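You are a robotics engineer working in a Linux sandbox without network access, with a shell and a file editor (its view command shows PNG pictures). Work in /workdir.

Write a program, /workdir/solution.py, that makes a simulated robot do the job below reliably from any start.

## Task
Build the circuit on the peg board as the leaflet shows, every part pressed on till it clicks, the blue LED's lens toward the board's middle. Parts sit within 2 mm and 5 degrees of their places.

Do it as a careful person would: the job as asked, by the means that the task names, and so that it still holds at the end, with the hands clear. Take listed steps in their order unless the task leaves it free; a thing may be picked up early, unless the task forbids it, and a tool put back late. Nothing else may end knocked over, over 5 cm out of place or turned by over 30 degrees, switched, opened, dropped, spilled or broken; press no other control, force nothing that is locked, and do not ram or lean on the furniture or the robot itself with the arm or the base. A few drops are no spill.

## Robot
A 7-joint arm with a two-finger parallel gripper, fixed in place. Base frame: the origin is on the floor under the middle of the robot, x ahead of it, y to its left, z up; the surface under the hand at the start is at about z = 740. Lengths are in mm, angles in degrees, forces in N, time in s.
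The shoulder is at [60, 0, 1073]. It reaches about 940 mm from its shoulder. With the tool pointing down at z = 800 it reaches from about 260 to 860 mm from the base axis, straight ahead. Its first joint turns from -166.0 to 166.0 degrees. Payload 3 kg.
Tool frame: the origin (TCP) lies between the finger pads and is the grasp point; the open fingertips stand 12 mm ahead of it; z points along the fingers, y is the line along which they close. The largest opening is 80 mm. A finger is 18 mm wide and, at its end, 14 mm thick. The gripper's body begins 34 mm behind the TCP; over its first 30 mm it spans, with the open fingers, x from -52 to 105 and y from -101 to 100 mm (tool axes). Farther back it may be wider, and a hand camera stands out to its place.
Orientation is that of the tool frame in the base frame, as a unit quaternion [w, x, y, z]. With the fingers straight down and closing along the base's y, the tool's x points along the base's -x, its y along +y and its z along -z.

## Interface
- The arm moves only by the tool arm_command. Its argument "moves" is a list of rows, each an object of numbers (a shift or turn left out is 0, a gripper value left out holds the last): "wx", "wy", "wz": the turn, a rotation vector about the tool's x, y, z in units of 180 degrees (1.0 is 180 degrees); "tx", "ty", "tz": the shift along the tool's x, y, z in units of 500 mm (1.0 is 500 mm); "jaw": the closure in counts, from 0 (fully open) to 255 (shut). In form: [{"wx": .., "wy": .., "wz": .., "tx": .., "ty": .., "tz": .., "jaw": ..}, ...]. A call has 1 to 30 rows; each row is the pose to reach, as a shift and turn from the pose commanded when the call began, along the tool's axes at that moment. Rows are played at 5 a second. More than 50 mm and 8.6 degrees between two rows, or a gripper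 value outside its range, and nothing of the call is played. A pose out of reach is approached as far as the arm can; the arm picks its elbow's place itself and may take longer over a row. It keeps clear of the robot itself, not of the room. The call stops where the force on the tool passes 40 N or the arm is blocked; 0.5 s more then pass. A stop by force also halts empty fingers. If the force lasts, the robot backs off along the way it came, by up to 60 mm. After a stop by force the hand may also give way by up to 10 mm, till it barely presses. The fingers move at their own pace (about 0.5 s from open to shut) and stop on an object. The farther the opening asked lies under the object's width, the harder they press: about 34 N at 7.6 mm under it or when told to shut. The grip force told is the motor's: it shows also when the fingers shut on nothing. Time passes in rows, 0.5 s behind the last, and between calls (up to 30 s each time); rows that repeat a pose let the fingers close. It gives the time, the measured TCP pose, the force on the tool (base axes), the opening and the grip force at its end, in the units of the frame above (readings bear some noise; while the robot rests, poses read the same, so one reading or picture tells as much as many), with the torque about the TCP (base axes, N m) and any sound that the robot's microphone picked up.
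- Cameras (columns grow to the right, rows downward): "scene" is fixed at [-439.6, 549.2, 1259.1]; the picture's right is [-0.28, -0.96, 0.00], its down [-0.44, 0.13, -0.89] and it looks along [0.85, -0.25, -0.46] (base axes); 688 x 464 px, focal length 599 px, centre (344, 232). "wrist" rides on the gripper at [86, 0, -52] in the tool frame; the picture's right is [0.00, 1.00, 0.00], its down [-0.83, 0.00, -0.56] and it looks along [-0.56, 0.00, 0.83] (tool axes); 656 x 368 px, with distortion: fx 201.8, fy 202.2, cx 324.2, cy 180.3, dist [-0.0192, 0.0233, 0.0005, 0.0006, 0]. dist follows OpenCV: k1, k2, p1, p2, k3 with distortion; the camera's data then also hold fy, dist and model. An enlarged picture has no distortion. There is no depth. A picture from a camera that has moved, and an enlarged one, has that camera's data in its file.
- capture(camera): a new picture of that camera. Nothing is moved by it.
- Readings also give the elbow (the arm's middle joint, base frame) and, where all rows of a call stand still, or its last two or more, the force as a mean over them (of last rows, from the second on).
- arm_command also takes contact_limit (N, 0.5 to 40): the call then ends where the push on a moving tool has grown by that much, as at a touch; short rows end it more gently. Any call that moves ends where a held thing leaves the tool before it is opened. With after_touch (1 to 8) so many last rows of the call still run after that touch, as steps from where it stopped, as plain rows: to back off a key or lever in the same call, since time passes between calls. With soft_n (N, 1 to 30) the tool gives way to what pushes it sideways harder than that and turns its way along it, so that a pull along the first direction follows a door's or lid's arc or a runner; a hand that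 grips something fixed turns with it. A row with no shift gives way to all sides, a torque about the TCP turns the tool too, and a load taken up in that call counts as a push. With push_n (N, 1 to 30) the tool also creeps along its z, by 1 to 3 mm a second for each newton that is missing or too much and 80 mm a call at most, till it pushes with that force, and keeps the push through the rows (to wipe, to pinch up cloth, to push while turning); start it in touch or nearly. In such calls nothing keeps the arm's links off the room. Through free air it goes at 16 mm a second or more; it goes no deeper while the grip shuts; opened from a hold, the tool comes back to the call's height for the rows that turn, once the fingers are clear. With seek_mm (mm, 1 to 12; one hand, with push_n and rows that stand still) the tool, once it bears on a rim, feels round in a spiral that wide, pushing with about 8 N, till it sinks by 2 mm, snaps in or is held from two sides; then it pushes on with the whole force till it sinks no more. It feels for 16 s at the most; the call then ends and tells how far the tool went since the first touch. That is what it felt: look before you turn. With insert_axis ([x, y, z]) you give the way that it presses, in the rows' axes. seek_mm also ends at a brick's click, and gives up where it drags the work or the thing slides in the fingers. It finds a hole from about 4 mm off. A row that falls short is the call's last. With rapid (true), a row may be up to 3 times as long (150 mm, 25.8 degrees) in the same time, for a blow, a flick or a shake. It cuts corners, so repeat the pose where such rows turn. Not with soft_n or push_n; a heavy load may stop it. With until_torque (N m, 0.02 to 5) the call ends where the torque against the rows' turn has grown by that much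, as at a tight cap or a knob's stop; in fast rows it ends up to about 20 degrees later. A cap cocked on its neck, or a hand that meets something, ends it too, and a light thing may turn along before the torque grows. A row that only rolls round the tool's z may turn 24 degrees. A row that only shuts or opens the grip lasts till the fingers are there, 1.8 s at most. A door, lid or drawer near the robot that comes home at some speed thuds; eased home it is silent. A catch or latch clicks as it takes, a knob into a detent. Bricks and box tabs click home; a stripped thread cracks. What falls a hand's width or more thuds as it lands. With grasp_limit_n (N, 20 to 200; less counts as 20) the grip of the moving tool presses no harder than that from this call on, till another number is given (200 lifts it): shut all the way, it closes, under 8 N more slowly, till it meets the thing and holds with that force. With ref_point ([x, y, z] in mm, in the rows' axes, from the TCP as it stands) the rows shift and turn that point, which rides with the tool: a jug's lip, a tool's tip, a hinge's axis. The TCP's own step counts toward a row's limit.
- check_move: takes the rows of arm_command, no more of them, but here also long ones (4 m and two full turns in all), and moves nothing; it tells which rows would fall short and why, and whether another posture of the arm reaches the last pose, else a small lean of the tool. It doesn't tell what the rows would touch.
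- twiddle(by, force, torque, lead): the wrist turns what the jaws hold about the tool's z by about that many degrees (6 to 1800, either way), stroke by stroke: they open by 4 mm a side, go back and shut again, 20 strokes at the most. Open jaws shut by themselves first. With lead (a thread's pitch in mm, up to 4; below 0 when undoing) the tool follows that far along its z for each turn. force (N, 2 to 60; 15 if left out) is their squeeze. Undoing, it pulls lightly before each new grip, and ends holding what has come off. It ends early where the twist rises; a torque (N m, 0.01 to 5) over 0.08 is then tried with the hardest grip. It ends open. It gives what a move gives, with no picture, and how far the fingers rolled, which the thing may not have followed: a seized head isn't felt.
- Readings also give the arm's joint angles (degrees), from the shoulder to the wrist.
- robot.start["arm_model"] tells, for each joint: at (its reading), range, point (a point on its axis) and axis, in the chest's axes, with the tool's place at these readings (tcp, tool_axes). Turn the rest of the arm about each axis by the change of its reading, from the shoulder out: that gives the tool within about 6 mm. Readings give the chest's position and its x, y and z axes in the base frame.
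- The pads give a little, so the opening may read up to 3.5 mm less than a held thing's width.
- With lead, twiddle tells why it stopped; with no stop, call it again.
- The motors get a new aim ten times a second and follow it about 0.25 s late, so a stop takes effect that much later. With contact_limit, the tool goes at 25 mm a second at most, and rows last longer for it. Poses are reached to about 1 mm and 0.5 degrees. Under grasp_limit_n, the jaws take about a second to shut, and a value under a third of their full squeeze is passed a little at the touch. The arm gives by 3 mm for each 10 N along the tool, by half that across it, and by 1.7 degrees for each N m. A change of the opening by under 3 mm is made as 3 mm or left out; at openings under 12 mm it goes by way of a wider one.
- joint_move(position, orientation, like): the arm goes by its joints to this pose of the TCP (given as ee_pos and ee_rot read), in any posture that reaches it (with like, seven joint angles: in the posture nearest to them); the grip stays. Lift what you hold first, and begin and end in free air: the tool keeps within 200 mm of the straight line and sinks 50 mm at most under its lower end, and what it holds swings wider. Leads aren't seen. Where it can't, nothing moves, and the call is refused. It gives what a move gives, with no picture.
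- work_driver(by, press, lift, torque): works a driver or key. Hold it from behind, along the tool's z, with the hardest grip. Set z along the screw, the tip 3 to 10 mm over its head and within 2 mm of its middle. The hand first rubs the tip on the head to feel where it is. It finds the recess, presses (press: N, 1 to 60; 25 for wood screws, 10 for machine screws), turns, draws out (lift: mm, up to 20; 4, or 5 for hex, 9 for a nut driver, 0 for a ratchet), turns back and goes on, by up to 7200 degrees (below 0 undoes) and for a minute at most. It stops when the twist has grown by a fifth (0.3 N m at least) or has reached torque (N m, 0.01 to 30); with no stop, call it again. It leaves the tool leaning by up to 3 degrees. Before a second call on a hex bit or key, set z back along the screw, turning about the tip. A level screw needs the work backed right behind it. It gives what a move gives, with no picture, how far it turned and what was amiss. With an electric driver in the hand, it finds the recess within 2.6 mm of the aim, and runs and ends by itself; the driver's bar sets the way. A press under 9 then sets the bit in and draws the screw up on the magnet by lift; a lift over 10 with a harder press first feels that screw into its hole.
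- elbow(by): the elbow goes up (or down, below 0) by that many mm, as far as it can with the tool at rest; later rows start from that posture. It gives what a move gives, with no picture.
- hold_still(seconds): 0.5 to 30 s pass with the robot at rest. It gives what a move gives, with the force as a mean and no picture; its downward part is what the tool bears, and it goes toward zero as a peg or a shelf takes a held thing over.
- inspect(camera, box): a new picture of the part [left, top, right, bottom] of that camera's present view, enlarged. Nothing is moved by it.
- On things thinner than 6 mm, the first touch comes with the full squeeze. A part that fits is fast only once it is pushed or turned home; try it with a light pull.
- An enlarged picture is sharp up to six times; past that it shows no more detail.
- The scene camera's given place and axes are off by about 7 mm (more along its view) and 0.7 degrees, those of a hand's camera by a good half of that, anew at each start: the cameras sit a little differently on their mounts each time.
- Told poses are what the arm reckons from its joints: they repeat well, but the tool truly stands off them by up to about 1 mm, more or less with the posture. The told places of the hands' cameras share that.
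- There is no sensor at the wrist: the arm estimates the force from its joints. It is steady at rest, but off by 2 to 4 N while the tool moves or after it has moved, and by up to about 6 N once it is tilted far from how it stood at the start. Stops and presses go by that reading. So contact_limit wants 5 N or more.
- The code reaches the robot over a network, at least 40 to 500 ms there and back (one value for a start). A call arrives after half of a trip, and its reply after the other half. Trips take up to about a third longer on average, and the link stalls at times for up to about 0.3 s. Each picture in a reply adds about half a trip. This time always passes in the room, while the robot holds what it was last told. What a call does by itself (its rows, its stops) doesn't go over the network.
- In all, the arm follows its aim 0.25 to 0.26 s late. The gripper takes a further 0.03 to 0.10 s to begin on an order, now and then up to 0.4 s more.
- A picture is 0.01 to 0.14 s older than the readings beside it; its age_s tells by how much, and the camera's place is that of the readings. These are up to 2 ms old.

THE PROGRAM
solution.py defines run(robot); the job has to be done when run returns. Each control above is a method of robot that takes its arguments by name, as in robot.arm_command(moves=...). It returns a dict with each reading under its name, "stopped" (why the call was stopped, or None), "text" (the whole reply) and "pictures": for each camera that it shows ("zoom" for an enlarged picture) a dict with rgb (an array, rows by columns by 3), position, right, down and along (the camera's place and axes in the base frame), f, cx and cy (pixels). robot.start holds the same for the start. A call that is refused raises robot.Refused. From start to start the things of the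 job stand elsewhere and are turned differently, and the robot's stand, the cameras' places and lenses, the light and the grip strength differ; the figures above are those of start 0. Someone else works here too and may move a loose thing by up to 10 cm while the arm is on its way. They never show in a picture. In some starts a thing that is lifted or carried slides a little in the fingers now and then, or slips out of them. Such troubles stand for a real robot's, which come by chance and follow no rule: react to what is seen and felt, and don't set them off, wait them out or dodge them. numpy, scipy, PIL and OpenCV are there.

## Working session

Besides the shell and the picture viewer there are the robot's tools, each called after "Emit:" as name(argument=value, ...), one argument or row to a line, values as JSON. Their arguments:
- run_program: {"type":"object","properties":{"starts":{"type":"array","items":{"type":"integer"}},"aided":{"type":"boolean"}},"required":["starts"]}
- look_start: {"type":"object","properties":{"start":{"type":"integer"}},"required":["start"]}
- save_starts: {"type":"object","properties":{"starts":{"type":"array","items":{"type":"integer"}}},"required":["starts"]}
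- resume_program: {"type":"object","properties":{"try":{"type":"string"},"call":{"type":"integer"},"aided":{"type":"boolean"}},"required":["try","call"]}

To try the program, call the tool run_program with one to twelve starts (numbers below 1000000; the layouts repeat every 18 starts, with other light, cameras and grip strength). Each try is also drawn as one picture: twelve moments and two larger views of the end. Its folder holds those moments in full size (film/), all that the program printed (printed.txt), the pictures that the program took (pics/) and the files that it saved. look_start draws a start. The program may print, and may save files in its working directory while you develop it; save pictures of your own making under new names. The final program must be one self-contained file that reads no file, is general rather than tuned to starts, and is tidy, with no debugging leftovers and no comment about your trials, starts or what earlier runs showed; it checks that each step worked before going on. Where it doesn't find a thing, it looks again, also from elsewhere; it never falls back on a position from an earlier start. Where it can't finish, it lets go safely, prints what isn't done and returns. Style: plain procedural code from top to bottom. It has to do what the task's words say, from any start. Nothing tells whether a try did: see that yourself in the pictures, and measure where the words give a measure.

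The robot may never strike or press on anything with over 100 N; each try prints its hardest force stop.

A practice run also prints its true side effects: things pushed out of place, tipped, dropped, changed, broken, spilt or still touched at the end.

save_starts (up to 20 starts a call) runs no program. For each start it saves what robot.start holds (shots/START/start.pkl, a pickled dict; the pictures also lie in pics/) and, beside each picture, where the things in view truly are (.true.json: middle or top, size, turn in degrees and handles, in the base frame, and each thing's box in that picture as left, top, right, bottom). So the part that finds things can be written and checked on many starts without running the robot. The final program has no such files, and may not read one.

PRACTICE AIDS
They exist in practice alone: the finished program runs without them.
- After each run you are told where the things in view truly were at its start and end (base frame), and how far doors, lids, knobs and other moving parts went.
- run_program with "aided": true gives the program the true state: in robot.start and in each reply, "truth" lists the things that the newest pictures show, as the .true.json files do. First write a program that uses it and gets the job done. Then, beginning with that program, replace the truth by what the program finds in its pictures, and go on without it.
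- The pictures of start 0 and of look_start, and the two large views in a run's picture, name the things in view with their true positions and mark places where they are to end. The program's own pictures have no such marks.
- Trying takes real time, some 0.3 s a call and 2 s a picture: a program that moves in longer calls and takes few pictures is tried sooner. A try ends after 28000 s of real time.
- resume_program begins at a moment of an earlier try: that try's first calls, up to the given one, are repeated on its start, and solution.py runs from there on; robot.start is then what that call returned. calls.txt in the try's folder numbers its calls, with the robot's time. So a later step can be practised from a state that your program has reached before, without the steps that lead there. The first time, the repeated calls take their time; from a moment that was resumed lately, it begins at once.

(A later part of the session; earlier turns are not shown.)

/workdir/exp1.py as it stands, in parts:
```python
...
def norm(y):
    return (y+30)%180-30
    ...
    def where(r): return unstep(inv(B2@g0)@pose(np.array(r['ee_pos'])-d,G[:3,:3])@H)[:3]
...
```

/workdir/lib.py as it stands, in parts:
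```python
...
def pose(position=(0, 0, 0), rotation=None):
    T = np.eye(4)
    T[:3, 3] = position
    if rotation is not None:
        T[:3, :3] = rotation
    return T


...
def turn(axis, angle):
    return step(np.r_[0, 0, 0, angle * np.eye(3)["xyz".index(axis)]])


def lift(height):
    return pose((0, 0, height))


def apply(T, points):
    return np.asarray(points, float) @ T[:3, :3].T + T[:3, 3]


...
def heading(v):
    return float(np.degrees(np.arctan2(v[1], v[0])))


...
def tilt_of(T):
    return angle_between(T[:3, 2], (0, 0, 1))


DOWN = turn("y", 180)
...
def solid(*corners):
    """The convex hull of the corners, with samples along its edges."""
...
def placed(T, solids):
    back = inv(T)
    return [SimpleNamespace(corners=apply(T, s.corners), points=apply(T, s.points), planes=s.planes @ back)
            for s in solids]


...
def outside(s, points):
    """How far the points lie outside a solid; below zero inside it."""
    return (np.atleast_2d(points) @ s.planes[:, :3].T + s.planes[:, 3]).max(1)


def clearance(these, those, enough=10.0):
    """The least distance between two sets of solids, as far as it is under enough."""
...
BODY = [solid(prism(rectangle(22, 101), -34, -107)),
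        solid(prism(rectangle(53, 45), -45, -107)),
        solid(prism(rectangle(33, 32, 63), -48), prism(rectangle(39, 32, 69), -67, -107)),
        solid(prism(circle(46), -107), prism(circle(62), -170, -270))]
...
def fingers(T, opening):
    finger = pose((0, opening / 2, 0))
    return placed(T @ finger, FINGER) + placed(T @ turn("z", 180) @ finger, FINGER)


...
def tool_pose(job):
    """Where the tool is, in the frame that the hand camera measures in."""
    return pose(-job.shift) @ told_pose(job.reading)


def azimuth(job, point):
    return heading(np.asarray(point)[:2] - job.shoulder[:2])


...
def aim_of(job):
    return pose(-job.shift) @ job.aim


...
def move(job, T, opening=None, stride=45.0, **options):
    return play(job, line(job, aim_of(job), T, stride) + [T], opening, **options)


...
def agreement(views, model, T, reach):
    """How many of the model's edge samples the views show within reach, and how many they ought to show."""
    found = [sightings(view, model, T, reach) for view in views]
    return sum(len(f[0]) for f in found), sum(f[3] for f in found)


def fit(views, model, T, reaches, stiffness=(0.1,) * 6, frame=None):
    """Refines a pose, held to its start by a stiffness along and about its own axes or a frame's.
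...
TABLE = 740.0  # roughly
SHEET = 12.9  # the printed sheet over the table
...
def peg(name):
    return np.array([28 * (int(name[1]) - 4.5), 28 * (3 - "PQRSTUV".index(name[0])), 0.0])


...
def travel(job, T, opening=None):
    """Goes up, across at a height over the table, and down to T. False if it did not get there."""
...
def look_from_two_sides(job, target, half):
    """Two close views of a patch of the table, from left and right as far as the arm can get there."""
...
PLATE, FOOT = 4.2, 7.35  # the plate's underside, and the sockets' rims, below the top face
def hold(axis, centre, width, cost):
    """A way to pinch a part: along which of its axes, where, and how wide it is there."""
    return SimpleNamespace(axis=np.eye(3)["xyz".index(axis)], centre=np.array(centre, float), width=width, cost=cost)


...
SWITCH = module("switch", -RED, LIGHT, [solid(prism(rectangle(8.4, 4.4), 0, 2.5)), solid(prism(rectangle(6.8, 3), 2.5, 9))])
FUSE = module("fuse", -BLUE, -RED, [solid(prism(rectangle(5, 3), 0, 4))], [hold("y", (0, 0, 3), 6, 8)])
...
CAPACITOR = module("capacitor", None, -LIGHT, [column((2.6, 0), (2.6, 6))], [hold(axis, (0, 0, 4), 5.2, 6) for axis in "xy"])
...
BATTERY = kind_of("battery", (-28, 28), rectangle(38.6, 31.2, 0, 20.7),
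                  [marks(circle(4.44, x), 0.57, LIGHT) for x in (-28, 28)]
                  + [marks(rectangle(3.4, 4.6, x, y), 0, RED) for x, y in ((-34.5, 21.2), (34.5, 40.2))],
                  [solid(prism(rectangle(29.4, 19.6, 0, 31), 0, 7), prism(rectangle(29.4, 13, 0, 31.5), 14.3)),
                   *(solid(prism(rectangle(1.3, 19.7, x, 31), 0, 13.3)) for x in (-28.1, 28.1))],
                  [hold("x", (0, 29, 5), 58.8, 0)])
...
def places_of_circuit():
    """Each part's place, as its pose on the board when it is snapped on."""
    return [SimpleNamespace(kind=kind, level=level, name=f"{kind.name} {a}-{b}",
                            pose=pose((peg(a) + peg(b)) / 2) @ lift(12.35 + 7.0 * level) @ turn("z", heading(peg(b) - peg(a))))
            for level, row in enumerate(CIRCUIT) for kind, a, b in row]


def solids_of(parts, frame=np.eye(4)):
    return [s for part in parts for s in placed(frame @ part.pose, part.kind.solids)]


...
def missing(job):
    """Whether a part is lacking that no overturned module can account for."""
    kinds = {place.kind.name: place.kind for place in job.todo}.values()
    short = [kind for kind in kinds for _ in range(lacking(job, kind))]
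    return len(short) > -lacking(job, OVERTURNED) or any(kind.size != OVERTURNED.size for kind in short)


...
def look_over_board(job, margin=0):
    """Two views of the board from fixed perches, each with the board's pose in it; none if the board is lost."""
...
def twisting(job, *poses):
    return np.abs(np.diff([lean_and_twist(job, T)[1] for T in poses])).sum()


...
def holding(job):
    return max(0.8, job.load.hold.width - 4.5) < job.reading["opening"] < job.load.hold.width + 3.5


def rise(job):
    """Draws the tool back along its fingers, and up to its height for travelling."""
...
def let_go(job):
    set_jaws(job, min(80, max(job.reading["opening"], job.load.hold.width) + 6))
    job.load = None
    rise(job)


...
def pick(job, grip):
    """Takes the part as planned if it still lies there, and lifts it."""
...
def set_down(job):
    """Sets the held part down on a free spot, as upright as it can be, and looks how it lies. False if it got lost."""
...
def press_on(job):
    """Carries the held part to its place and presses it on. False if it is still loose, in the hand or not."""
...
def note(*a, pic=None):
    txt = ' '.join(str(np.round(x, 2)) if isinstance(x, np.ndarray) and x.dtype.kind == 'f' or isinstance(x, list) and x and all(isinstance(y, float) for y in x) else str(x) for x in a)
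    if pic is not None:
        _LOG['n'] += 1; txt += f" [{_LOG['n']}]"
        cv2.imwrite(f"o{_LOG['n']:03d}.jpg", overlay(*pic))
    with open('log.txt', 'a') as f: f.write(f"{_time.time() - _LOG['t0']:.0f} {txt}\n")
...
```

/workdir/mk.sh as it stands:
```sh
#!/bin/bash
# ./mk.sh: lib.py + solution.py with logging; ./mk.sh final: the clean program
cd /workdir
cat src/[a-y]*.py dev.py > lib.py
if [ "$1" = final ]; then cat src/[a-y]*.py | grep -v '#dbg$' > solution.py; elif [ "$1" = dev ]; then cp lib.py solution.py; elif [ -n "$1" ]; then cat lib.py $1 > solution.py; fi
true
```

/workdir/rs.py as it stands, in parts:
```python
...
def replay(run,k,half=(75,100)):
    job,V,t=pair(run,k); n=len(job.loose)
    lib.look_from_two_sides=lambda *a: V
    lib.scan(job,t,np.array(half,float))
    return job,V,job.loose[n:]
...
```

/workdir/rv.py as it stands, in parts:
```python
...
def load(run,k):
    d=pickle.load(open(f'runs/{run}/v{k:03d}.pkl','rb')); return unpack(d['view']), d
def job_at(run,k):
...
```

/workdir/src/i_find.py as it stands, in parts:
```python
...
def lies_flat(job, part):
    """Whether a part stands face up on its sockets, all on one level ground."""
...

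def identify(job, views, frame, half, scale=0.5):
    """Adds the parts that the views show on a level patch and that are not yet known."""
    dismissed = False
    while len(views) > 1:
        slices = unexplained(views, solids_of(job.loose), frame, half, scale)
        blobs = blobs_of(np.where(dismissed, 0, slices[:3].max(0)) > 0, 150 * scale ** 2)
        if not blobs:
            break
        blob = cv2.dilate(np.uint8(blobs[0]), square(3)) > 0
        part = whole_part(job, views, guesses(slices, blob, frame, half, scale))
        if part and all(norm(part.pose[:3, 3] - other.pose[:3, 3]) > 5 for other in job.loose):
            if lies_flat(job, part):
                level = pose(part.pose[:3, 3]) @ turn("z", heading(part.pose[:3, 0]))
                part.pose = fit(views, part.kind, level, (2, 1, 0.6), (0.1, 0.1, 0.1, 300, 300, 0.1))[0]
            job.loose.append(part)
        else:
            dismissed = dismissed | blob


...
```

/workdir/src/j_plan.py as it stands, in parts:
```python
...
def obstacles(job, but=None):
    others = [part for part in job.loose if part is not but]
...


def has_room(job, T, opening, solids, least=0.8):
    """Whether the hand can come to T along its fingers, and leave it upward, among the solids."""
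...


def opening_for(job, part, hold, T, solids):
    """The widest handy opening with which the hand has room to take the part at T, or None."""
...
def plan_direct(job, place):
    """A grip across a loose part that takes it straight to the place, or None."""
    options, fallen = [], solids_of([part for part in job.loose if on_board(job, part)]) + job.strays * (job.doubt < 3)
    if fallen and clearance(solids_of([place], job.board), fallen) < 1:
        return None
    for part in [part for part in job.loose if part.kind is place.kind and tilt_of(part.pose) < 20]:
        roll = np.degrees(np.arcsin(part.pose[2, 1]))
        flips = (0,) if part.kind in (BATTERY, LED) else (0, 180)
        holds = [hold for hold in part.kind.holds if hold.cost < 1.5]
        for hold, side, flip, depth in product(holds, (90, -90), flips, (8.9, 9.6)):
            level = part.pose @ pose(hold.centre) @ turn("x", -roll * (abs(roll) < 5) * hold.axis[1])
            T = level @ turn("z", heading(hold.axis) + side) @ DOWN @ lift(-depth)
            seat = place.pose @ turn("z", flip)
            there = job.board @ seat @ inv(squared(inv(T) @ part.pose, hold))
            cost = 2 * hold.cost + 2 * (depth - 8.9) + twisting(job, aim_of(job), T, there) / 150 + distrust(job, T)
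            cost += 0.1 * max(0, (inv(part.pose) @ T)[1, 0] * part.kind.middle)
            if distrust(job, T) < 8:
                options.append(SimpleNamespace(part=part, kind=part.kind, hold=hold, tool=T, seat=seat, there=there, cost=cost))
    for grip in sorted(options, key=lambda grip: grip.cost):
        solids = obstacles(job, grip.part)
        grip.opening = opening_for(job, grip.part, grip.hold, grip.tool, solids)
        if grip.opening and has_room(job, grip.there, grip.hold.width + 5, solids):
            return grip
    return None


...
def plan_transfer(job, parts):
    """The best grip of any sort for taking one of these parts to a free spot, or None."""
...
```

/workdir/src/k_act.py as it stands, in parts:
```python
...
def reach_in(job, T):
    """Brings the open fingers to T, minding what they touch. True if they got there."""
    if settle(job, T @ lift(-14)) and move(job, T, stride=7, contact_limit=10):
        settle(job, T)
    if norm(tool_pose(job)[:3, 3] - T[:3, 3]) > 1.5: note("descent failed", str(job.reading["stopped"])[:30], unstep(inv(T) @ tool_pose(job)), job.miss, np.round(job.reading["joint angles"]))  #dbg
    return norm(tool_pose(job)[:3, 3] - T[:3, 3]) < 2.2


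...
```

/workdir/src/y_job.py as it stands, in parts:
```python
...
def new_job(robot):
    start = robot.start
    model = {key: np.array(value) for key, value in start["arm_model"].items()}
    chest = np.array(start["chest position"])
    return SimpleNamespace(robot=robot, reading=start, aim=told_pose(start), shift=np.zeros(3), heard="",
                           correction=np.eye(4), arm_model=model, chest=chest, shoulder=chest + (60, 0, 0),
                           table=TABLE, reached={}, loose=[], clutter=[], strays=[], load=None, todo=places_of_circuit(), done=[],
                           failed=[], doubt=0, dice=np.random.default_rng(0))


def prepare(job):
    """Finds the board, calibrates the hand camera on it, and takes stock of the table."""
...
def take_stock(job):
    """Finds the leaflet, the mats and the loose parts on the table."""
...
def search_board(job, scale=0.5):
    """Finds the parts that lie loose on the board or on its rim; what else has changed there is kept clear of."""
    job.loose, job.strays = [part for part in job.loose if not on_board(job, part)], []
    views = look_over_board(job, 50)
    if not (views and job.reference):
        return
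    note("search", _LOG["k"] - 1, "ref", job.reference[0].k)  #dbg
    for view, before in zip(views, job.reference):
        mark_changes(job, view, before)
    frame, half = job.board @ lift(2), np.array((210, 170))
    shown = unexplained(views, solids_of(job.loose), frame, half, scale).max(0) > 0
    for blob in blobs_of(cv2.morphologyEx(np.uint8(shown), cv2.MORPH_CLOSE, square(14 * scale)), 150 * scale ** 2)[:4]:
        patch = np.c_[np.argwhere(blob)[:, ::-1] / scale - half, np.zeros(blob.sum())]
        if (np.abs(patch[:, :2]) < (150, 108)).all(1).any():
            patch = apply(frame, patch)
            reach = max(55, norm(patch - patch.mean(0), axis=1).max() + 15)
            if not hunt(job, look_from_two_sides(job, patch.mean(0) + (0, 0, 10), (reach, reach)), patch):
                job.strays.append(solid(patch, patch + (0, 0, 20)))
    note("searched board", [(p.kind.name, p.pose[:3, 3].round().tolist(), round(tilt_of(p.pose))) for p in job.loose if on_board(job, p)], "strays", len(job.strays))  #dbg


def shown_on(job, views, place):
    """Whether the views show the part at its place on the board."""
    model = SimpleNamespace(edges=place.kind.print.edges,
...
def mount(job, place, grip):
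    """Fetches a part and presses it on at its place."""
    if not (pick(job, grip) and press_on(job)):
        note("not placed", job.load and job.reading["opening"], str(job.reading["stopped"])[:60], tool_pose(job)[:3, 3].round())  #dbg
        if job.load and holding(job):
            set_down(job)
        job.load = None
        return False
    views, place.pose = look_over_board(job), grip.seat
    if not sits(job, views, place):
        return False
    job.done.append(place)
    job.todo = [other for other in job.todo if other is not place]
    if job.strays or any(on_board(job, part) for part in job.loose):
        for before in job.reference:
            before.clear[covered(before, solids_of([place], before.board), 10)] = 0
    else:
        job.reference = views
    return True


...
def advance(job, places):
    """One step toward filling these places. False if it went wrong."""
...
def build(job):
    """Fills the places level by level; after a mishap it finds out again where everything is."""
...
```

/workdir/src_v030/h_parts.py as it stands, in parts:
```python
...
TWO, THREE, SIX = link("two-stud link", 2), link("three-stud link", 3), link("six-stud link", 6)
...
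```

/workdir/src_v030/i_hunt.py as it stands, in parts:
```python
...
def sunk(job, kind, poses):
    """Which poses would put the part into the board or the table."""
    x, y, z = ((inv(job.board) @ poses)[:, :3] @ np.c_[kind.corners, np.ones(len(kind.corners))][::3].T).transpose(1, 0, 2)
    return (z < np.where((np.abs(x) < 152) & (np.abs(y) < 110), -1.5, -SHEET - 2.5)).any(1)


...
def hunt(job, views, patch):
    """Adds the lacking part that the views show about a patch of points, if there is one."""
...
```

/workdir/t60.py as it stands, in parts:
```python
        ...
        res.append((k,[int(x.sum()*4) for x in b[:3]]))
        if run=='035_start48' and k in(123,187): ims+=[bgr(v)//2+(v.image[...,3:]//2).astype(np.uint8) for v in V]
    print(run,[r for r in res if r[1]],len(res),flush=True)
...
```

```bash
cd /workdir && cp -r src src_v035 && python - <<'E'
import re
def sub(f,a,b,n=1):
    s=open(f).read(); assert s.count(a)==n,(f,a,s.count(a)); open(f,'w').write(s.replace(a,b))
sub('src/i_find.py','''def identify(job, views, frame, half, scale=0.5):''','''def trued(job, views, part):
    """A part's pose, levelled if it lies flat, and taken from its print if shadows have led its contour astray."""
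    T, printed = part.pose, part.kind.print
    if lies_flat(job, part):
        level = pose(T[:3, 3]) @ turn("z", heading(T[:3, 0]))
        T = fit(views, part.kind, level, (2, 1, 0.6), (0.1, 0.1, 0.1, 300, 300, 0.1))[0]
    by_print = fit(views, printed, T, (3, 2, 1, 0.6), (0.1, 0.1, 0.1, 0.5, 0.5, 0.1))[0]
    agreed, sought = agreement(views, printed, by_print, 0.6)
    return by_print if agreed > max(40, 0.8 * sought, 1.2 * agreement(views, printed, T, 0.6)[0]) else T


def identify(job, views, frame, half, scale=0.5):''')
sub('src/i_find.py','''            if lies_flat(job, part):
                level = pose(part.pose[:3, 3]) @ turn("z", heading(part.pose[:3, 0]))
                part.pose = fit(views, part.kind, level, (2, 1, 0.6), (0.1, 0.1, 0.1, 300, 300, 0.1))[0]
''','''            part.pose = trued(job, views, part)
''')
sub('src/k_act.py','''    return norm(tool_pose(job)[:3, 3] - T[:3, 3]) < 2.2''','''    return norm(tool_pose(job)[:3, 3] - T[:3, 3]) < 2.2 + 0.6 * job.doubt''')
E
grep -n "plan_direct\|opening_for" src/*.py exp1[5-9].py exp2*.py
```

```text
src/j_plan.py:21:def opening_for(job, part, hold, T, solids):
src/j_plan.py:48:def plan_direct(job, place):
src/j_plan.py:68:        grip.opening = opening_for(job, grip.part, grip.hold, grip.tool, solids)
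src/j_plan.py:129:            opening = opening_for(job, part, hold, T, solids[id(part)])
src/y_job.py:124:        grip = plan_direct(job, place)
exp16.py:20:            opening = opening_for(job, part, h, T, obstacles(job, part))
exp17.py:15:            opening = opening_for(job, part, h, T, obstacles(job, part))
exp20.py:12:        grip = plan_direct(job, places[0])
```

```bash
cd /workdir && python - <<'E'
def sub(f,a,b,n=1):
    s=open(f).read(); assert s.count(a)==n,(f,a,s.count(a)); open(f,'w').write(s.replace(a,b))
sub('src/j_plan.py','''def opening_for(job, part, hold, T, solids):
    """The widest handy opening with which the hand has room to take the part at T, or None."""
    own = solids_of([part])
    for spare in (9, 4.5):
        opening = min(80, hold.width + spare)
        if has_room(job, T, opening, solids) and clearance(fingers(T, opening) + placed(T, BODY), own, 1) > 0.7:
            closed = fingers(T, hold.width + 2.5)
            return opening if clearance(closed, own, 1) > -0.2 else None
    return None
''','''def opening_for(job, part, hold, T, solids):
    """The handiest opening for taking the part at T, and the cost of coming so near another part as to flick it."""
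    own, best = solids_of([part]), (None, np.inf)
    for spare in (9, 4.5):
        opening = min(80, hold.width + spare)
        if best[1] > 0 and has_room(job, T, opening, solids) and clearance(fingers(T, opening) + placed(T, BODY), own, 1) > 0.7:
            others = solids_of([other for other in job.loose if other is not part]) + job.tall
            best = opening, 3 * (2.5 - clearance(fingers(T, opening), others, 2.5))
    return best if best[0] and clearance(fingers(T, hold.width + 2.5), own, 1) > -0.2 else (None, np.inf)
''')
sub('src/j_plan.py','''    for grip in sorted(options, key=lambda grip: grip.cost):
        solids = obstacles(job, grip.part)
        grip.opening = opening_for(job, grip.part, grip.hold, grip.tool, solids)
        if grip.opening and has_room(job, grip.there, grip.hold.width + 5, solids):
            return grip
    return None
''','''    best = None
    for grip in sorted(options, key=lambda grip: grip.cost):
        if best and grip.cost > best.cost:
            break
        solids = obstacles(job, grip.part)
        grip.opening, crowding = opening_for(job, grip.part, grip.hold, grip.tool, solids)
        grip.cost += crowding
        if grip.cost < (best.cost if best else 100) and has_room(job, grip.there, grip.hold.width + 5, solids):
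            best = grip
    return best
''')
sub('src/j_plan.py','''            opening = opening_for(job, part, hold, T, solids[id(part)])
            if opening:
                best = SimpleNamespace(part=part, kind=part.kind, hold=hold, tool=T, opening=opening, cost=cost)
''','''            opening, crowding = opening_for(job, part, hold, T, solids[id(part)])
            if cost + crowding < (best.cost if best else 100):
                best = SimpleNamespace(part=part, kind=part.kind, hold=hold, tool=T, opening=opening, cost=cost + crowding)
''')
for f in ('exp16.py','exp17.py'):
    s=open(f).read(); open(f,'w').write(s.replace('opening = opening_for(job, part, h, T, obstacles(job, part))','opening = opening_for(job, part, h, T, obstacles(job, part))[0]'))
E
./mk.sh; cat > t64.py <<'E'
from rv import *
import time
job,v=job_at('035_start48',100)
job.done+= [p for p in job.todo if p.name.endswith('R5-T5')]; job.todo=[p for p in job.todo if not p.name.endswith('R5-T5')]
for place in job.todo[:3]:
    t=time.time(); g=plan_direct(job,place)
    print(place.name, g and (g.part.pose[:3,3].round(), g.hold.centre, g.opening, round(g.cost,2), clearance(fingers(g.tool,g.opening), solids_of([p for p in job.loose if p is not g.part]))), round(time.time()-t,2))
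job,v=job_at('035_start47',42)
from rs import replay
job,V,new=replay('035_start47',38); print([(p.kind.name,p.pose[:3,3].round(1),round(tilt_of(p.pose),1)) for p in new])
job,_=job_at('035_start47',85); job.loose=[p for p in job.loose if p.kind is not BATTERY]+new[:1]
t=time.time(); print(plan_direct(job,job.todo[0]) is not None); g=plan_transfer(job,new[:1]); print(g.cost,g.opening,180-tilt_of(g.tool),(inv(g.part.pose)@g.tool)[:3,3],time.time()-t)
E
python t64.py; cat exp15.py
```

```text
six-stud link V4-V9 None 0.07
three-stud link R7-T7 (array([ 67., 678., 754.]), array([-6. ,  0. , -2.1]), np.float64(22.0), np.float64(2.03), np.float64(3.7856310124761876)) 0.06
three-stud link R9-T9 (array([ 67., 678., 754.]), array([-6. ,  0. , -2.1]), np.float64(22.0), np.float64(2.03), np.float64(3.7856310124761876)) 0.05
[('battery', array([139.7, 793.3, 754. ]), 0.2), ('two-stud link', array([279.4, 710.4, 753.9]), 0.0)]
False
1.3088004782723293 67.8 10.000796957037466 [ 0.   27.43 13.76] 0.3420829772949219


# drop-and-recover test: some parts are mounted, others are let fall over the board and fetched off again
def run(robot):
    job = new_job(robot)
    prepare(job)
    rng = np.random.default_rng(int(abs(robot.start['pictures']['scene']['position'][0]) * 1000))
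    keep = [4, 9, 13, 16][int(rng.integers(4))]
    for _ in range(keep + 8):
        if len(job.done) < keep:
            advance(job, [place for place in job.todo if place.level == job.todo[0].level])
    for n in range(9):
        likes = [(p.kind in (LAMP, MOTOR, CAPACITOR)) * .25 + (p.kind.size[1] < 7) * .25 + rng.random() for p in job.loose]
        for part in [job.loose[k] for k in np.argsort(likes)[::-1]]:
            grip = plan_transfer(job, [part])
            if grip and grip.cost < 16: break
        if not grip or not pick(job, grip):
            take_stock(job); continue
        if tilt_of(part.pose) > 25:
            set_down(job); continue
        at = apply(job.board, (rng.uniform(-140, 140), rng.uniform(-100, 105), 0))
        T = pose((*at[:2], job.table + OVER)) @ turn('z', azimuth(job, at) + rng.uniform(-90, 90)) @ DOWN
        if clearance(placed(T, BODY), job.tall, 20) < 10:
            T = pose((*job.board[:2, 3], job.table + OVER)) @ turn('z', azimuth(job, at)) @ DOWN
        A = pose(np.r_[rng.uniform(-30, 30, 2), 0]) @ T
        travel(job, A)
        play(job, [A, T, T, T], min(80, grip.hold.width + 8)); job.load = None
        note('DROPPED', part.kind.name, inv(job.board) @ T[:, 3])
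        job.doubt = 0
        for attempt in range(4):
            search_board(job)
            if lacking(job, part.kind) > 0: take_stock(job)
            on = [p for p in job.loose if on_board(job, p)]
            if not on and lacking(job, part.kind) <= 0: note('RECOVERED', attempt); break
            went = transfer(job, on)
            note('went', went)
            if went and lacking(job, part.kind) <= 0: note('RECOVERED', attempt); break
            job.doubt += 1; rise(job)
        else:
            note('GAVE UP'); job.doubt = 0
            job.loose = [p for p in job.loose if not on_board(job, p)]
            job.todo.remove([p for p in job.todo if p.kind is part.kind][0]) if False else None
            k = [i for i, p in enumerate(job.todo) if p.kind is part.kind][0]; del job.todo[k]
            job.reference = look_over_board(job)
```

```bash
cd /workdir && python - <<'E'
def sub(f,a,b,n=1):
    s=open(f).read(); assert s.count(a)==n,(f,a,s.count(a)); open(f,'w').write(s.replace(a,b))
sub('src/i_hunt.py','''    """Which poses would put the part into the board or the table."""
    x, y, z = ((inv(job.board) @ poses)[:, :3] @ np.c_[kind.corners, np.ones(len(kind.corners))][::3].T).transpose(1, 0, 2)
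    return (z < np.where((np.abs(x) < 152) & (np.abs(y) < 110), -1.5, -SHEET - 2.5)).any(1)
''','''    """Which poses would put the part into the table, the board or a part that is on it."""
    poses = (inv(job.board) @ poses)[:, :3]
    x, y, z = (poses @ np.c_[kind.corners, np.ones(len(kind.corners))][::3].T).transpose(1, 0, 2)
    middles = poses @ (0, kind.middle, -PLATE / 2, 1)
    within = [outside(place.kind.solids[0], apply(inv(place.pose), middles)) < 1.5 for place in job.done]
    return np.any([(z < np.where((np.abs(x) < 152) & (np.abs(y) < 110), -1.5, -SHEET - 2.5)).any(1), *within], 0)
''')
sub('src/y_job.py','''                job.strays.append(solid(patch, patch + (0, 0, 20)))
''','''                job.strays.append(solid(patch, patch + (0, 0, 20)))
    if job.blocked and missing(job):  # what is missing may be what kept a part from snapping on
        middle = job.board @ job.blocked.pose
        patch = apply(middle, [(x, y, -12) for x in range(-48, 49, 4) for y in range(-16, 17, 4)])
        hunt(job, look_from_two_sides(job, middle[:3, 3], (70, 70)), patch)
''')
sub('src/y_job.py','''    if not (pick(job, grip) and press_on(job)):
        note("not placed", job.load and job.reading["opening"], str(job.reading["stopped"])[:60], tool_pose(job)[:3, 3].round())  #dbg
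        if job.load and holding(job):
            set_down(job)
''','''    if not (pick(job, grip) and press_on(job)):
        note("not placed", job.load and job.reading["opening"], str(job.reading["stopped"])[:60], tool_pose(job)[:3, 3].round())  #dbg
        if job.load and holding(job):
            job.blocked = place
            set_down(job)
''')
sub('src/y_job.py','''    job.done.append(place)
''','''    job.done, job.blocked = job.done + [place], None
''')
sub('src/y_job.py','''                           table=TABLE, reached={}, loose=[], clutter=[], strays=[], load=None, todo=places_of_circuit(), done=[],
                           failed=[], doubt=0, dice=np.random.default_rng(0))''','''                           table=TABLE, reached={}, loose=[], clutter=[], strays=[], load=None, failed=[], blocked=None,
                           todo=places_of_circuit(), done=[], doubt=0, dice=np.random.default_rng(0))''')
E
cat > exp22.py <<'E'


# stowaway test: a two-stud link is laid across a mounted link unseen, then the build goes on
def run(robot):
    job = new_job(robot)
    prepare(job)
    rng = np.random.default_rng(int(abs(robot.start['pictures']['scene']['position'][0]) * 1000))
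    for _ in range(20):
        if job.todo[0].level == 0:
            if not advance(job, [place for place in job.todo if place.level == 0]):
                rise(job); search_board(job); take_stock(job)
    place = [p for p in job.todo if p.kind is TWO][0]
    grip = plan_direct(job, place)
    if grip and pick(job, grip):
        spot = [peg('T7') + (3, 13, 0), peg('R5') + (-4, -13, 0), peg('P7') + (13, 3, 0)][int(rng.integers(3))]
        across = 90 if spot[1] > 80 else 0
        T = min((job.board @ pose(spot) @ lift(18) @ turn('z', across + f) @ inv(job.load.held) for f in (0, 180)), key=lambda T: twisting(job, aim_of(job), T))
        travel(job, lift(10) @ T); move(job, T, stride=3, contact_limit=8); let_go(job)
        note('STOWED', spot)
    job.reference = look_over_board(job)
    build(job)
    print("Not done: " + ", ".join(place.name for place in job.todo) if job.todo else "The circuit is built.")
E
./mk.sh exp22.py; python -c "import solution"; python t39.py 2>&1 | tail -1; cat t49.py | head -20
```

```text
ValueError: max() iterable argument is empty
from t39 import *
for a in sys.argv[1:]:
    run,k=a.split(':'); job,V,patch=rehunt(run,int(k)); job.doubt=0; hunt(job,V,patch)
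```

Emit:
run_program(
  starts=[47,48,51],
)

```text
start 47: the program ran to its end; ended at 1827 s after 1177 calls; force stops 0; side effects: none; picture: runs/036_start47/film.png
truly, at the start (base frame, mm): peg board middle [358.0, 475.0, 750.0], turned -46.0 degrees; battery block middle [159.0, 796.0, 757.0], turned -81.0 degrees; six-stud link middle [160.0, 696.0, 751.0], turned -40.0 degrees; six-stud link middle [131.0, 665.0, 751.0], turned -42.0 degrees; three-stud link middle [64.0, 668.0, 751.0], turned -44.0 degrees; three-stud link middle [141.0, 598.0, 751.0], turned -46.0 degrees; three-stud link middle [26.0, 613.0, 751.0], turned 110.0 degrees; two-stud link middle [116.0, 556.0, 751.0], turned -78.0 degrees; two-stud link middle [259.0, 648.0, 751.0], turned 73.0 degrees; two-stud link middle [81.0, 536.0, 751.0], turned -46.0 degrees; two-stud link middle [279.0, 710.0, 751.0], turned -72.0 degrees; slide switch module middle [613.0, 199.0, 751.0], turned -52.0 degrees; fuse module middle [527.0, 136.0, 751.0], turned -56.0 degrees; resistor module middle [454.0, 183.0, 748.0], turned 25.0 degrees; resistor module middle [570.0, 167.0, 751.0], turned -50.0 degrees; resistor module middle [591.0, 317.0, 751.0], turned -50.0 degrees
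truly, at the end (base frame, mm): peg board middle [358.0, 474.0, 750.0], turned -46.0 degrees; battery block middle [295.0, 539.0, 768.0], turned 43.0 degrees; six-stud link middle [457.0, 493.0, 762.0], turned -46.0 degrees; six-stud link middle [337.0, 376.0, 762.0], turned -46.0 degrees; three-stud link middle [446.0, 384.0, 762.0], turned 45.0 degrees; three-stud link middle [407.0, 424.0, 762.0], turned -136.0 degrees; three-stud link middle [368.0, 464.0, 762.0], turned 44.0 degrees; two-stud link middle [359.0, 573.0, 762.0], turned -136.0 degrees; two-stud link middle [339.0, 554.0, 770.0], turned 44.0 degrees; two-stud link middle [398.0, 411.0, 766.0], turned -46.0 degrees; two-stud link middle [259.0, 475.0, 762.0], turned -136.0 degrees; slide switch module middle [388.0, 563.0, 770.0], turned -46.0 degrees; fuse module middle [268.0, 446.0, 770.0], turned -46.0 degrees; resistor module middle [406.0, 345.0, 770.0], turned 44.0 degrees; resistor module middle [447.0, 464.0, 770.0], turned -136.0 degrees; resistor module middle [408.0, 504.0, 770.0], turned -136.0 degrees
Not done: two-stud link T2-U2, capacitor R5-R7, capacitor T7-T9

start 48: the program ran to its end; ended at 1624 s after 1046 calls; force stops 0; side effects: none; picture: runs/036_start48/film.png
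truly, at the start (base frame, mm): peg board middle [355.0, 455.0, 750.0], turned -133.0 degrees; battery block middle [207.0, 764.0, 757.0], turned -147.0 degrees; six-stud link middle [164.0, 705.0, 751.0], turned -41.0 degrees; six-stud link middle [268.0, 648.0, 749.0], turned 40.0 degrees; three-stud link middle [67.0, 679.0, 751.0], turned -45.0 degrees; three-stud link middle [149.0, 528.0, 750.0], turned -161.0 degrees; three-stud link middle [37.0, 647.0, 751.0], turned -45.0 degrees; two-stud link middle [70.0, 719.0, 751.0], turned 129.0 degrees; two-stud link middle [-9.0, 636.0, 751.0], turned -177.0 degrees; two-stud link middle [81.0, 546.0, 751.0], turned -47.0 degrees; two-stud link middle [125.0, 622.0, 751.0], turned 36.0 degrees; slide switch module middle [580.0, 204.0, 751.0], turned 108.0 degrees; fuse module middle [572.0, 95.0, 751.0], turned 30.0 degrees; resistor module middle [455.0, 194.0, 751.0], turned -37.0 degrees; resistor module middle [399.0, 262.0, 745.0], turned -126.0 degrees; resistor module middle [549.0, 322.0, 751.0], turned -33.0 degrees
truly, at the end (base frame, mm): peg board middle [354.0, 454.0, 750.0], turned -132.0 degrees; battery block middle [415.0, 521.0, 768.0], turned -43.0 degrees; six-stud link middle [378.0, 356.0, 762.0], turned 48.0 degrees; six-stud link middle [254.0, 470.0, 762.0], turned 48.0 degrees; three-stud link middle [307.0, 403.0, 762.0], turned -42.0 degrees; three-stud link middle [269.0, 361.0, 762.0], turned 138.0 degrees; three-stud link middle [345.0, 444.0, 762.0], turned -42.0 degrees; two-stud link middle [359.0, 436.0, 766.0], turned 47.0 degrees; two-stud link middle [350.0, 553.0, 762.0], turned 137.0 degrees; two-stud link middle [453.0, 459.0, 762.0], turned -43.0 degrees; two-stud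 link middle [432.0, 478.0, 770.0], turned -42.0 degrees; slide switch module middle [444.0, 429.0, 770.0], turned 47.0 degrees; fuse module middle [320.0, 542.0, 770.0], turned 47.0 degrees; resistor module middle [386.0, 406.0, 770.0], turned -42.0 degrees; resistor module middle [228.0, 399.0, 770.0], turned -42.0 degrees; resistor module middle [348.0, 365.0, 770.0], turned -42.0 degrees
Not done: two-stud link T2-U2, capacitor R5-R7, capacitor T7-T9

start 51: the program ran to its end; ended at 1403 s after 900 calls; force stops 0; side effects: none; picture: runs/036_start51/film.png
truly, at the start (base frame, mm): peg board middle [391.0, 438.0, 750.0], turned -144.0 degrees; battery block middle [208.0, 760.0, 757.0], turned -44.0 degrees; six-stud link middle [194.0, 676.0, 751.0], turned -44.0 degrees; six-stud link middle [161.0, 635.0, 751.0], turned 132.0 degrees; three-stud link middle [250.0, 715.0, 751.0], turned 48.0 degrees; three-stud link middle [172.0, 458.0, 745.0], turned 42.0 degrees; three-stud link middle [65.0, 625.0, 751.0], turned -47.0 degrees; two-stud link middle [162.0, 540.0, 751.0], turned 178.0 degrees; two-stud link middle [35.0, 593.0, 751.0], turned -50.0 degrees; two-stud link middle [104.0, 521.0, 751.0], turned -50.0 degrees; two-stud link middle [332.0, 682.0, 751.0], turned 29.0 degrees; slide switch module middle [642.0, 167.0, 751.0], turned -49.0 degrees; fuse module middle [550.0, 68.0, 749.0], turned 22.0 degrees; resistor module middle [483.0, 159.0, 749.0], turned 90.0 degrees; resistor module middle [602.0, 133.0, 751.0], turned -46.0 degrees; resistor module middle [690.0, 334.0, 748.0], turned 138.0 degrees
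truly, at the end (base frame, mm): peg board middle [391.0, 438.0, 750.0], turned -144.0 degrees; battery block middle [464.0, 491.0, 768.0], turned -55.0 degrees; six-stud link middle [296.0, 473.0, 762.0], turned 36.0 degrees; six-stud link middle [395.0, 337.0, 762.0], turned -144.0 degrees; three-stud link middle [334.0, 397.0, 762.0], turned 126.0 degrees; three-stud link middle [289.0, 364.0, 762.0], turned 126.0 degrees; three-stud link middle [380.0, 429.0, 762.0], turned -54.0 degrees; two-stud link middle [322.0, 408.0, 766.0], turned -144.0 degrees; two-stud link middle [489.0, 422.0, 762.0], turned -54.0 degrees; two-stud link middle [407.0, 535.0, 762.0], turned -54.0 degrees; two-stud link middle [472.0, 445.0, 770.0], turned -54.0 degrees; slide switch module middle [474.0, 394.0, 770.0], turned 36.0 degrees; fuse module middle [376.0, 530.0, 770.0], turned 36.0 degrees; resistor module middle [367.0, 351.0, 770.0], turned 126.0 degrees; resistor module middle [412.0, 384.0, 770.0], turned -54.0 degrees; resistor module middle [256.0, 409.0, 770.0], turned 126.0 degrees
Not done: two-stud link T2-U2, capacitor R5-R7, capacitor T7-T9
```

```bash
cd /workdir && python odd.py 036 | cut -c1-170 | grep -v "no plan\|stock\|search" | head -50; cat t39.py; cat > exp23.py <<'E'


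# sweep data: parts are laid on the part-built board unseen, then six sectors are viewed
def run(robot):
    job = new_job(robot)
    prepare(job)
    rng = np.random.default_rng(int(abs(robot.start['pictures']['scene']['position'][0]) * 1000))
    keep = [8, 8, 12, 15][int(rng.integers(4))]
    for _ in range(keep + 10):
        if len(job.done) < keep:
            places = [place for place in job.todo if place.level == job.todo[0].level]
            places = places if job.todo[0].level == 0 else places[::-1]
            if not advance(job, places):
                rise(job); search_board(job); take_stock(job)
    for kinds, spots in (((TWO,), (('T7', 3, 13), ('R5', -4, -13), ('S9', 0, 12))), ((TWO, CAPACITOR, FUSE, SWITCH), (('P6', 0, -5), ('V6', 3, 5), ('Q3', 0, 0)))):
        parts = [p for p in job.loose if p.kind in kinds and tilt_of(p.pose) < 10]
        grip = parts and plan_transfer(job, [parts[int(rng.integers(len(parts)))]])
        if grip and pick(job, grip):
            name, x, y = spots[int(rng.integers(3))]
            at = apply(job.board, peg(name) + (x, y, 0))
            T = pose((*at[:2], job.table + 68)) @ turn('z', azimuth(job, at) + rng.uniform(-90, 90)) @ DOWN
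            travel(job, T); let_go(job)
            note('STOWED', grip.kind.name, name, at)
    for x, y in product((-96, 0, 96), (-52, 52)):
        V = look_from_two_sides(job, apply(job.board, (x, y, 12)), (75, 75))
        note('SECTOR', x, y, [v.k for v in V])
    look_over_board(job)
E
./mk.sh exp23.py
```

```text
##### 036_start47 1786 s Not done: two-stud link T2-U2, capacitor R5-R7, capacitor T7-T9
176 direct two P2-Q2 [260 648 753] 0.0 22.0 | STOP stopped in row 3: the held thing left the tool; the commanded pose is [358.94 573.89 786.02] [0.78 0.64 -4.97] [-0.2 -1
254 transfer two [360 574 762] tilt 179 [0 1 0] [0 0 -2.1] 22.0 cost 53.6 lean 0 | hover 0.48 [-0.74 0.17 0.25] [2] | landing [173.64 421.07 743.5] tilt 179 lean 0 | set 
450 direct three R7-T7 [141 598 754] 0.0 22.0 |  in hand 0.96 [-0.72 -0.21 -1] [-0.12 -0.36 0.1] | press 10.3 None [-1.6 -2.6 19.8] -0.6 | press 15.9 None [-2.3 -4.1 31.9
672 transfer battery [140 794 754] tilt 0 [1 0 0] [0 29 5] 67.8 cost 1.3 lean 10 | STOP stopped in row 5: the held thing left the tool; the commanded pose is [167.72 796.
726 transfer battery [134 792 754] tilt 0 [1 0 0] [0 29 5] 67.8 cost 1.3 lean 10 | landing [-58 695.41 747.9] tilt 0 lean 10
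1115 transfer lamp [627 384 757] tilt 106 [1 0 0] [0 0 12] 20.8 cost 14.8 lean 27 | travel None [656.98 388.63 822.12] for [658.48 389.5 786.65] from [394.33 426.65 955.0
##### 036_start48 1561 s Not done: two-stud link T2-U2, capacitor R5-R7, capacitor T7-T9
172 direct battery T2-R2 [195 781 753] 0.0 67.8 |  slid? 0.0 1.0 |  in hand 1.0 [1.2 -0.06 2.69] [0.85 5.86 -0.01] | not placed 59.1 None [421 527 822] | landing [728.12 
512 transfer six [269 647 752] tilt 20 [0 1 0] [0 0 -2.1] 22.0 cost 2.7 lean 10 | landing [173.45 704.78 754.49] tilt 0 lean 3
573 transfer three [149 527 752] tilt 31 [0 1 0] [-6 0 -2.1] 22.0 cost 6.6 lean 15 | landing [173.65 704.59 755.1] tilt 3 lean 8
866 direct resistor T9-V9 [398 261 748] 0.0 26.7 | descent failed stopped in row 3: the force on [-0.75 -0.14 -3.75 0.31 0.16 -0.2] [-0.75 -0.14 -3.75 0.31 0.16 -0.2] [36
##### 036_start51 1321 s Not done: two-stud link T2-U2, capacitor R5-R7, capacitor T7-T9
420 direct three R9-T9 [171 458 749] 0.0 22.0 |  in hand 0.96 [1.6 0.19 0.45] [-0.14 0.64 -0.24] | travel None [285.98 368.19 823.17] for [288.5 365.02 823.38] from [289.
from rv import *
import lib,re,collections
lib.dump=lambda *a: None; lib.note=lambda *a,**k: print(*a) if a[0]=='hunt' else None
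def rehunt(run,k):
    job,a=job_at(run,k); V=[a,load(run,k+1)[0]]; job.strays=[]
    for v in V: mark_things(job,v); v.k=k
    patch=pickle.load(open(f'runs/{run}/patch{k:03d}.pkl','rb'))
    return job,V,patch
if __name__=='__main__':
  ims=[]
  for a in sys.argv[1:]:
    run,k=a.split(':'); job,V,patch=rehunt(run,int(k))
    print(a,len(patch)*4,np.ptp(patch,axis=0))
    if hunt(job,V,patch):
        p=job.loose[-1]; print((inv(job.board)@p.pose)[:3].round(2))
        for name,sol in (('tall',job.tall),('done',solids_of(job.done,job.board)),('pegs',placed(job.board,[PEGS]))):
            o=lib.obstacles
            lib.obstacles=lambda j,b=None: [s for s in o(j,b) if not any(s.corners.shape==t.corners.shape and np.allclose(s.corners,t.corners) for t in sol)]
            g=plan_transfer(job,[p]); print(' without',name,g and (g.hold.axis,g.hold.centre,round(g.cost,1))); lib.obstacles=o
        g=plan_transfer(job,[p]); print(' all',g and (g.hold.axis,g.hold.centre,round(g.cost,1)))
    im=bgr(V[0])
    for q in pixels(V[0],patch+(0,0,10))[::3]: cv2.circle(im,tuple(q.astype(int)),1,(0,0,255),-1)
    ims.append(im)
  from sheet import sheet
  sheet(ims,'view/a.jpg',3,500)
```

Emit:
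run_program(
  starts=[52,53,43,44],
)

```text
start 52: the program ran to its end; ended at 585 s after 391 calls; force stops 0; side effects: none; picture: runs/037_start52/film.png
truly, at the start (base frame, mm): peg board middle [440.0, 489.0, 750.0], turned -46.0 degrees; battery block middle [244.0, 801.0, 757.0], turned -41.0 degrees; six-stud link middle [228.0, 724.0, 751.0], turned -50.0 degrees; six-stud link middle [205.0, 686.0, 751.0], turned -43.0 degrees; three-stud link middle [138.0, 691.0, 751.0], turned -45.0 degrees; three-stud link middle [286.0, 616.0, 751.0], turned -139.0 degrees; three-stud link middle [86.0, 628.0, 751.0], turned 109.0 degrees; two-stud link middle [194.0, 635.0, 751.0], turned 36.0 degrees; two-stud link middle [300.0, 712.0, 751.0], turned 127.0 degrees; two-stud link middle [153.0, 558.0, 751.0], turned -47.0 degrees; two-stud link middle [195.0, 524.0, 751.0], turned -151.0 degrees; slide switch module middle [680.0, 221.0, 751.0], turned -39.0 degrees; fuse module middle [577.0, 125.0, 749.0], turned 123.0 degrees; resistor module middle [494.0, 224.0, 749.0], turned -66.0 degrees; resistor module middle [646.0, 181.0, 751.0], turned -37.0 degrees; resistor module middle [633.0, 331.0, 751.0], turned -38.0 degrees
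truly, at the end (base frame, mm): peg board middle [440.0, 489.0, 750.0], turned -46.0 degrees; battery block middle [377.0, 554.0, 768.0], turned 43.0 degrees; six-stud link middle [539.0, 508.0, 762.0], turned -46.0 degrees; six-stud link middle [419.0, 390.0, 762.0], turned -46.0 degrees; three-stud link middle [528.0, 399.0, 762.0], turned 44.0 degrees; three-stud link middle [450.0, 479.0, 762.0], turned -136.0 degrees; three-stud link middle [489.0, 439.0, 762.0], turned 44.0 degrees; two-stud link middle [441.0, 588.0, 762.0], turned 44.0 degrees; two-stud link middle [457.0, 496.0, 766.0], turned 102.0 degrees; two-stud link middle [153.0, 558.0, 751.0], turned -47.0 degrees; two-stud link middle [341.0, 490.0, 762.0], turned -136.0 degrees; slide switch module middle [680.0, 221.0, 751.0], turned -39.0 degrees; fuse module middle [577.0, 125.0, 749.0], turned 123.0 degrees; resistor module middle [494.0, 224.0, 749.0], turned -66.0 degrees; resistor module middle [646.0, 181.0, 751.0], turned -37.0 degrees; resistor module middle [633.0, 331.0, 751.0], turned -38.0 degrees

start 53: the program ran to its end; ended at 856 s after 526 calls; force stops 0; side effects: none; picture: runs/037_start53/film.png
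truly, at the start (base frame, mm): peg board middle [465.0, 477.0, 750.0], turned -146.0 degrees; battery block middle [272.0, 833.0, 757.0], turned -45.0 degrees; six-stud link middle [256.0, 750.0, 751.0], turned -45.0 degrees; six-stud link middle [224.0, 721.0, 751.0], turned -48.0 degrees; three-stud link middle [157.0, 730.0, 751.0], turned -49.0 degrees; three-stud link middle [417.0, 682.0, 745.0], turned -161.0 degrees; three-stud link middle [126.0, 701.0, 751.0], turned -49.0 degrees; two-stud link middle [194.0, 626.0, 751.0], turned -49.0 degrees; two-stud link middle [98.0, 659.0, 751.0], turned -11.0 degrees; two-stud link middle [271.0, 566.0, 745.0], turned -139.0 degrees; two-stud link middle [328.0, 789.0, 751.0], turned -148.0 degrees; slide switch module middle [726.0, 244.0, 751.0], turned -40.0 degrees; fuse module middle [656.0, 164.0, 751.0], turned -44.0 degrees; resistor module middle [572.0, 214.0, 749.0], turned 65.0 degrees; resistor module middle [691.0, 204.0, 751.0], turned -38.0 degrees; resistor module middle [714.0, 434.0, 749.0], turned 53.0 degrees
truly, at the end (base frame, mm): peg board middle [465.0, 477.0, 750.0], turned -146.0 degrees; battery block middle [540.0, 528.0, 768.0], turned -56.0 degrees; six-stud link middle [466.0, 376.0, 762.0], turned 34.0 degrees; six-stud link middle [371.0, 515.0, 762.0], turned 34.0 degrees; three-stud link middle [453.0, 469.0, 762.0], turned -56.0 degrees; three-stud link middle [361.0, 406.0, 762.0], turned 124.0 degrees; three-stud link middle [407.0, 438.0, 762.0], turned -56.0 degrees; two-stud link middle [562.0, 459.0, 762.0], turned -56.0 degrees; two-stud link middle [483.0, 574.0, 762.0], turned -56.0 degrees; two-stud link middle [271.0, 566.0, 745.0], turned -139.0 degrees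; two-stud link middle [462.0, 459.0, 766.0], turned -151.0 degrees; slide switch module middle [726.0, 244.0, 751.0], turned -40.0 degrees; fuse module middle [452.0, 570.0, 770.0], turned 34.0 degrees; resistor module middle [439.0, 391.0, 770.0], turned 124.0 degrees; resistor module middle [329.0, 452.0, 770.0], turned -55.0 degrees; resistor module middle [714.0, 434.0, 749.0], turned 53.0 degrees

start 43: the program ran to its end; ended at 550 s after 383 calls; force stops 0; side effects: none; picture: runs/037_start43/film.png
truly, at the start (base frame, mm): peg board middle [501.0, 446.0, 750.0], turned -46.0 degrees; battery block middle [279.0, 755.0, 757.0], turned -132.0 degrees; six-stud link middle [270.0, 659.0, 751.0], turned -41.0 degrees; six-stud link middle [241.0, 628.0, 751.0], turned -43.0 degrees; three-stud link middle [216.0, 601.0, 751.0], turned -29.0 degrees; three-stud link middle [254.0, 457.0, 748.0], turned 139.0 degrees; three-stud link middle [144.0, 600.0, 751.0], turned -44.0 degrees; two-stud link middle [255.0, 531.0, 751.0], turned -65.0 degrees; two-stud link middle [169.0, 542.0, 751.0], turned -140.0 degrees; two-stud link middle [326.0, 552.0, 749.0], turned -172.0 degrees; two-stud link middle [360.0, 674.0, 751.0], turned -39.0 degrees; slide switch module middle [745.0, 150.0, 749.0], turned -71.0 degrees; fuse module middle [569.0, 134.0, 749.0], turned -98.0 degrees; resistor module middle [529.0, 184.0, 749.0], turned 56.0 degrees; resistor module middle [672.0, 136.0, 751.0], turned -41.0 degrees; resistor module middle [671.0, 288.0, 751.0], turned -42.0 degrees
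truly, at the end (base frame, mm): peg board middle [501.0, 446.0, 750.0], turned -46.0 degrees; battery block middle [438.0, 511.0, 768.0], turned 43.0 degrees; six-stud link middle [481.0, 348.0, 762.0], turned -46.0 degrees; six-stud link middle [601.0, 465.0, 762.0], turned -46.0 degrees; three-stud link middle [511.0, 436.0, 762.0], turned 44.0 degrees; three-stud link middle [550.0, 396.0, 762.0], turned -135.0 degrees; three-stud link middle [590.0, 356.0, 762.0], turned 44.0 degrees; two-stud link middle [402.0, 447.0, 762.0], turned -135.0 degrees; two-stud link middle [502.0, 545.0, 762.0], turned -136.0 degrees; two-stud link middle [326.0, 552.0, 749.0], turned -172.0 degrees; two-stud link middle [519.0, 453.0, 766.0], turned -69.0 degrees; slide switch module middle [745.0, 150.0, 749.0], turned -71.0 degrees; fuse module middle [488.0, 354.0, 767.0], turned 147.0 degrees; resistor module middle [529.0, 184.0, 749.0], turned 56.0 degrees; resistor module middle [673.0, 136.0, 751.0], turned -41.0 degrees; resistor module middle [671.0, 288.0, 751.0], turned -42.0 degrees

start 44: the program ran to its end; ended at 737 s after 576 calls; force stops 0; side effects: none; picture: runs/037_start44/film.png
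truly, at the start (base frame, mm): peg board middle [418.0, 440.0, 750.0], turned -42.0 degrees; battery block middle [225.0, 791.0, 757.0], turned 9.0 degrees; six-stud link middle [207.0, 680.0, 751.0], turned -45.0 degrees; six-stud link middle [175.0, 651.0, 751.0], turned -48.0 degrees; three-stud link middle [109.0, 661.0, 751.0], turned -50.0 degrees; three-stud link middle [154.0, 593.0, 751.0], turned 39.0 degrees; three-stud link middle [77.0, 632.0, 751.0], turned -49.0 degrees; two-stud link middle [172.0, 527.0, 751.0], turned 147.0 degrees; two-stud link middle [46.0, 602.0, 751.0], turned -51.0 degrees; two-stud link middle [113.0, 528.0, 751.0], turned -51.0 degrees; two-stud link middle [269.0, 691.0, 751.0], turned -143.0 degrees; slide switch module middle [654.0, 155.0, 751.0], turned -33.0 degrees; fuse module middle [561.0, 62.0, 749.0], turned 171.0 degrees; resistor module middle [490.0, 138.0, 749.0], turned 41.0 degrees; resistor module middle [600.0, 132.0, 751.0], turned -43.0 degrees; resistor module middle [604.0, 284.0, 751.0], turned -44.0 degrees
truly, at the end (base frame, mm): peg board middle [418.0, 440.0, 750.0], turned -42.0 degrees; battery block middle [351.0, 501.0, 768.0], turned 48.0 degrees; six-stud link middle [404.0, 340.0, 762.0], turned -42.0 degrees; six-stud link middle [516.0, 465.0, 762.0], turned -42.0 degrees; three-stud link middle [470.0, 393.0, 762.0], turned -132.0 degrees; three-stud link middle [429.0, 430.0, 762.0], turned 48.0 degrees; three-stud link middle [512.0, 355.0, 762.0], turned -132.0 degrees; two-stud link middle [395.0, 518.0, 770.0], turned -132.0 degrees; two-stud link middle [338.0, 456.0, 770.0], turned -132.0 degrees; two-stud link middle [319.0, 435.0, 762.0], turned -132.0 degrees; two-stud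 link middle [413.0, 539.0, 762.0], turned -132.0 degrees; slide switch module middle [443.0, 530.0, 770.0], turned -42.0 degrees; fuse module middle [561.0, 62.0, 749.0], turned 171.0 degrees; resistor module middle [490.0, 138.0, 749.0], turned 41.0 degrees; resistor module middle [508.0, 435.0, 770.0], turned -132.0 degrees; resistor module middle [474.0, 314.0, 770.0], turned -132.0 degrees
```

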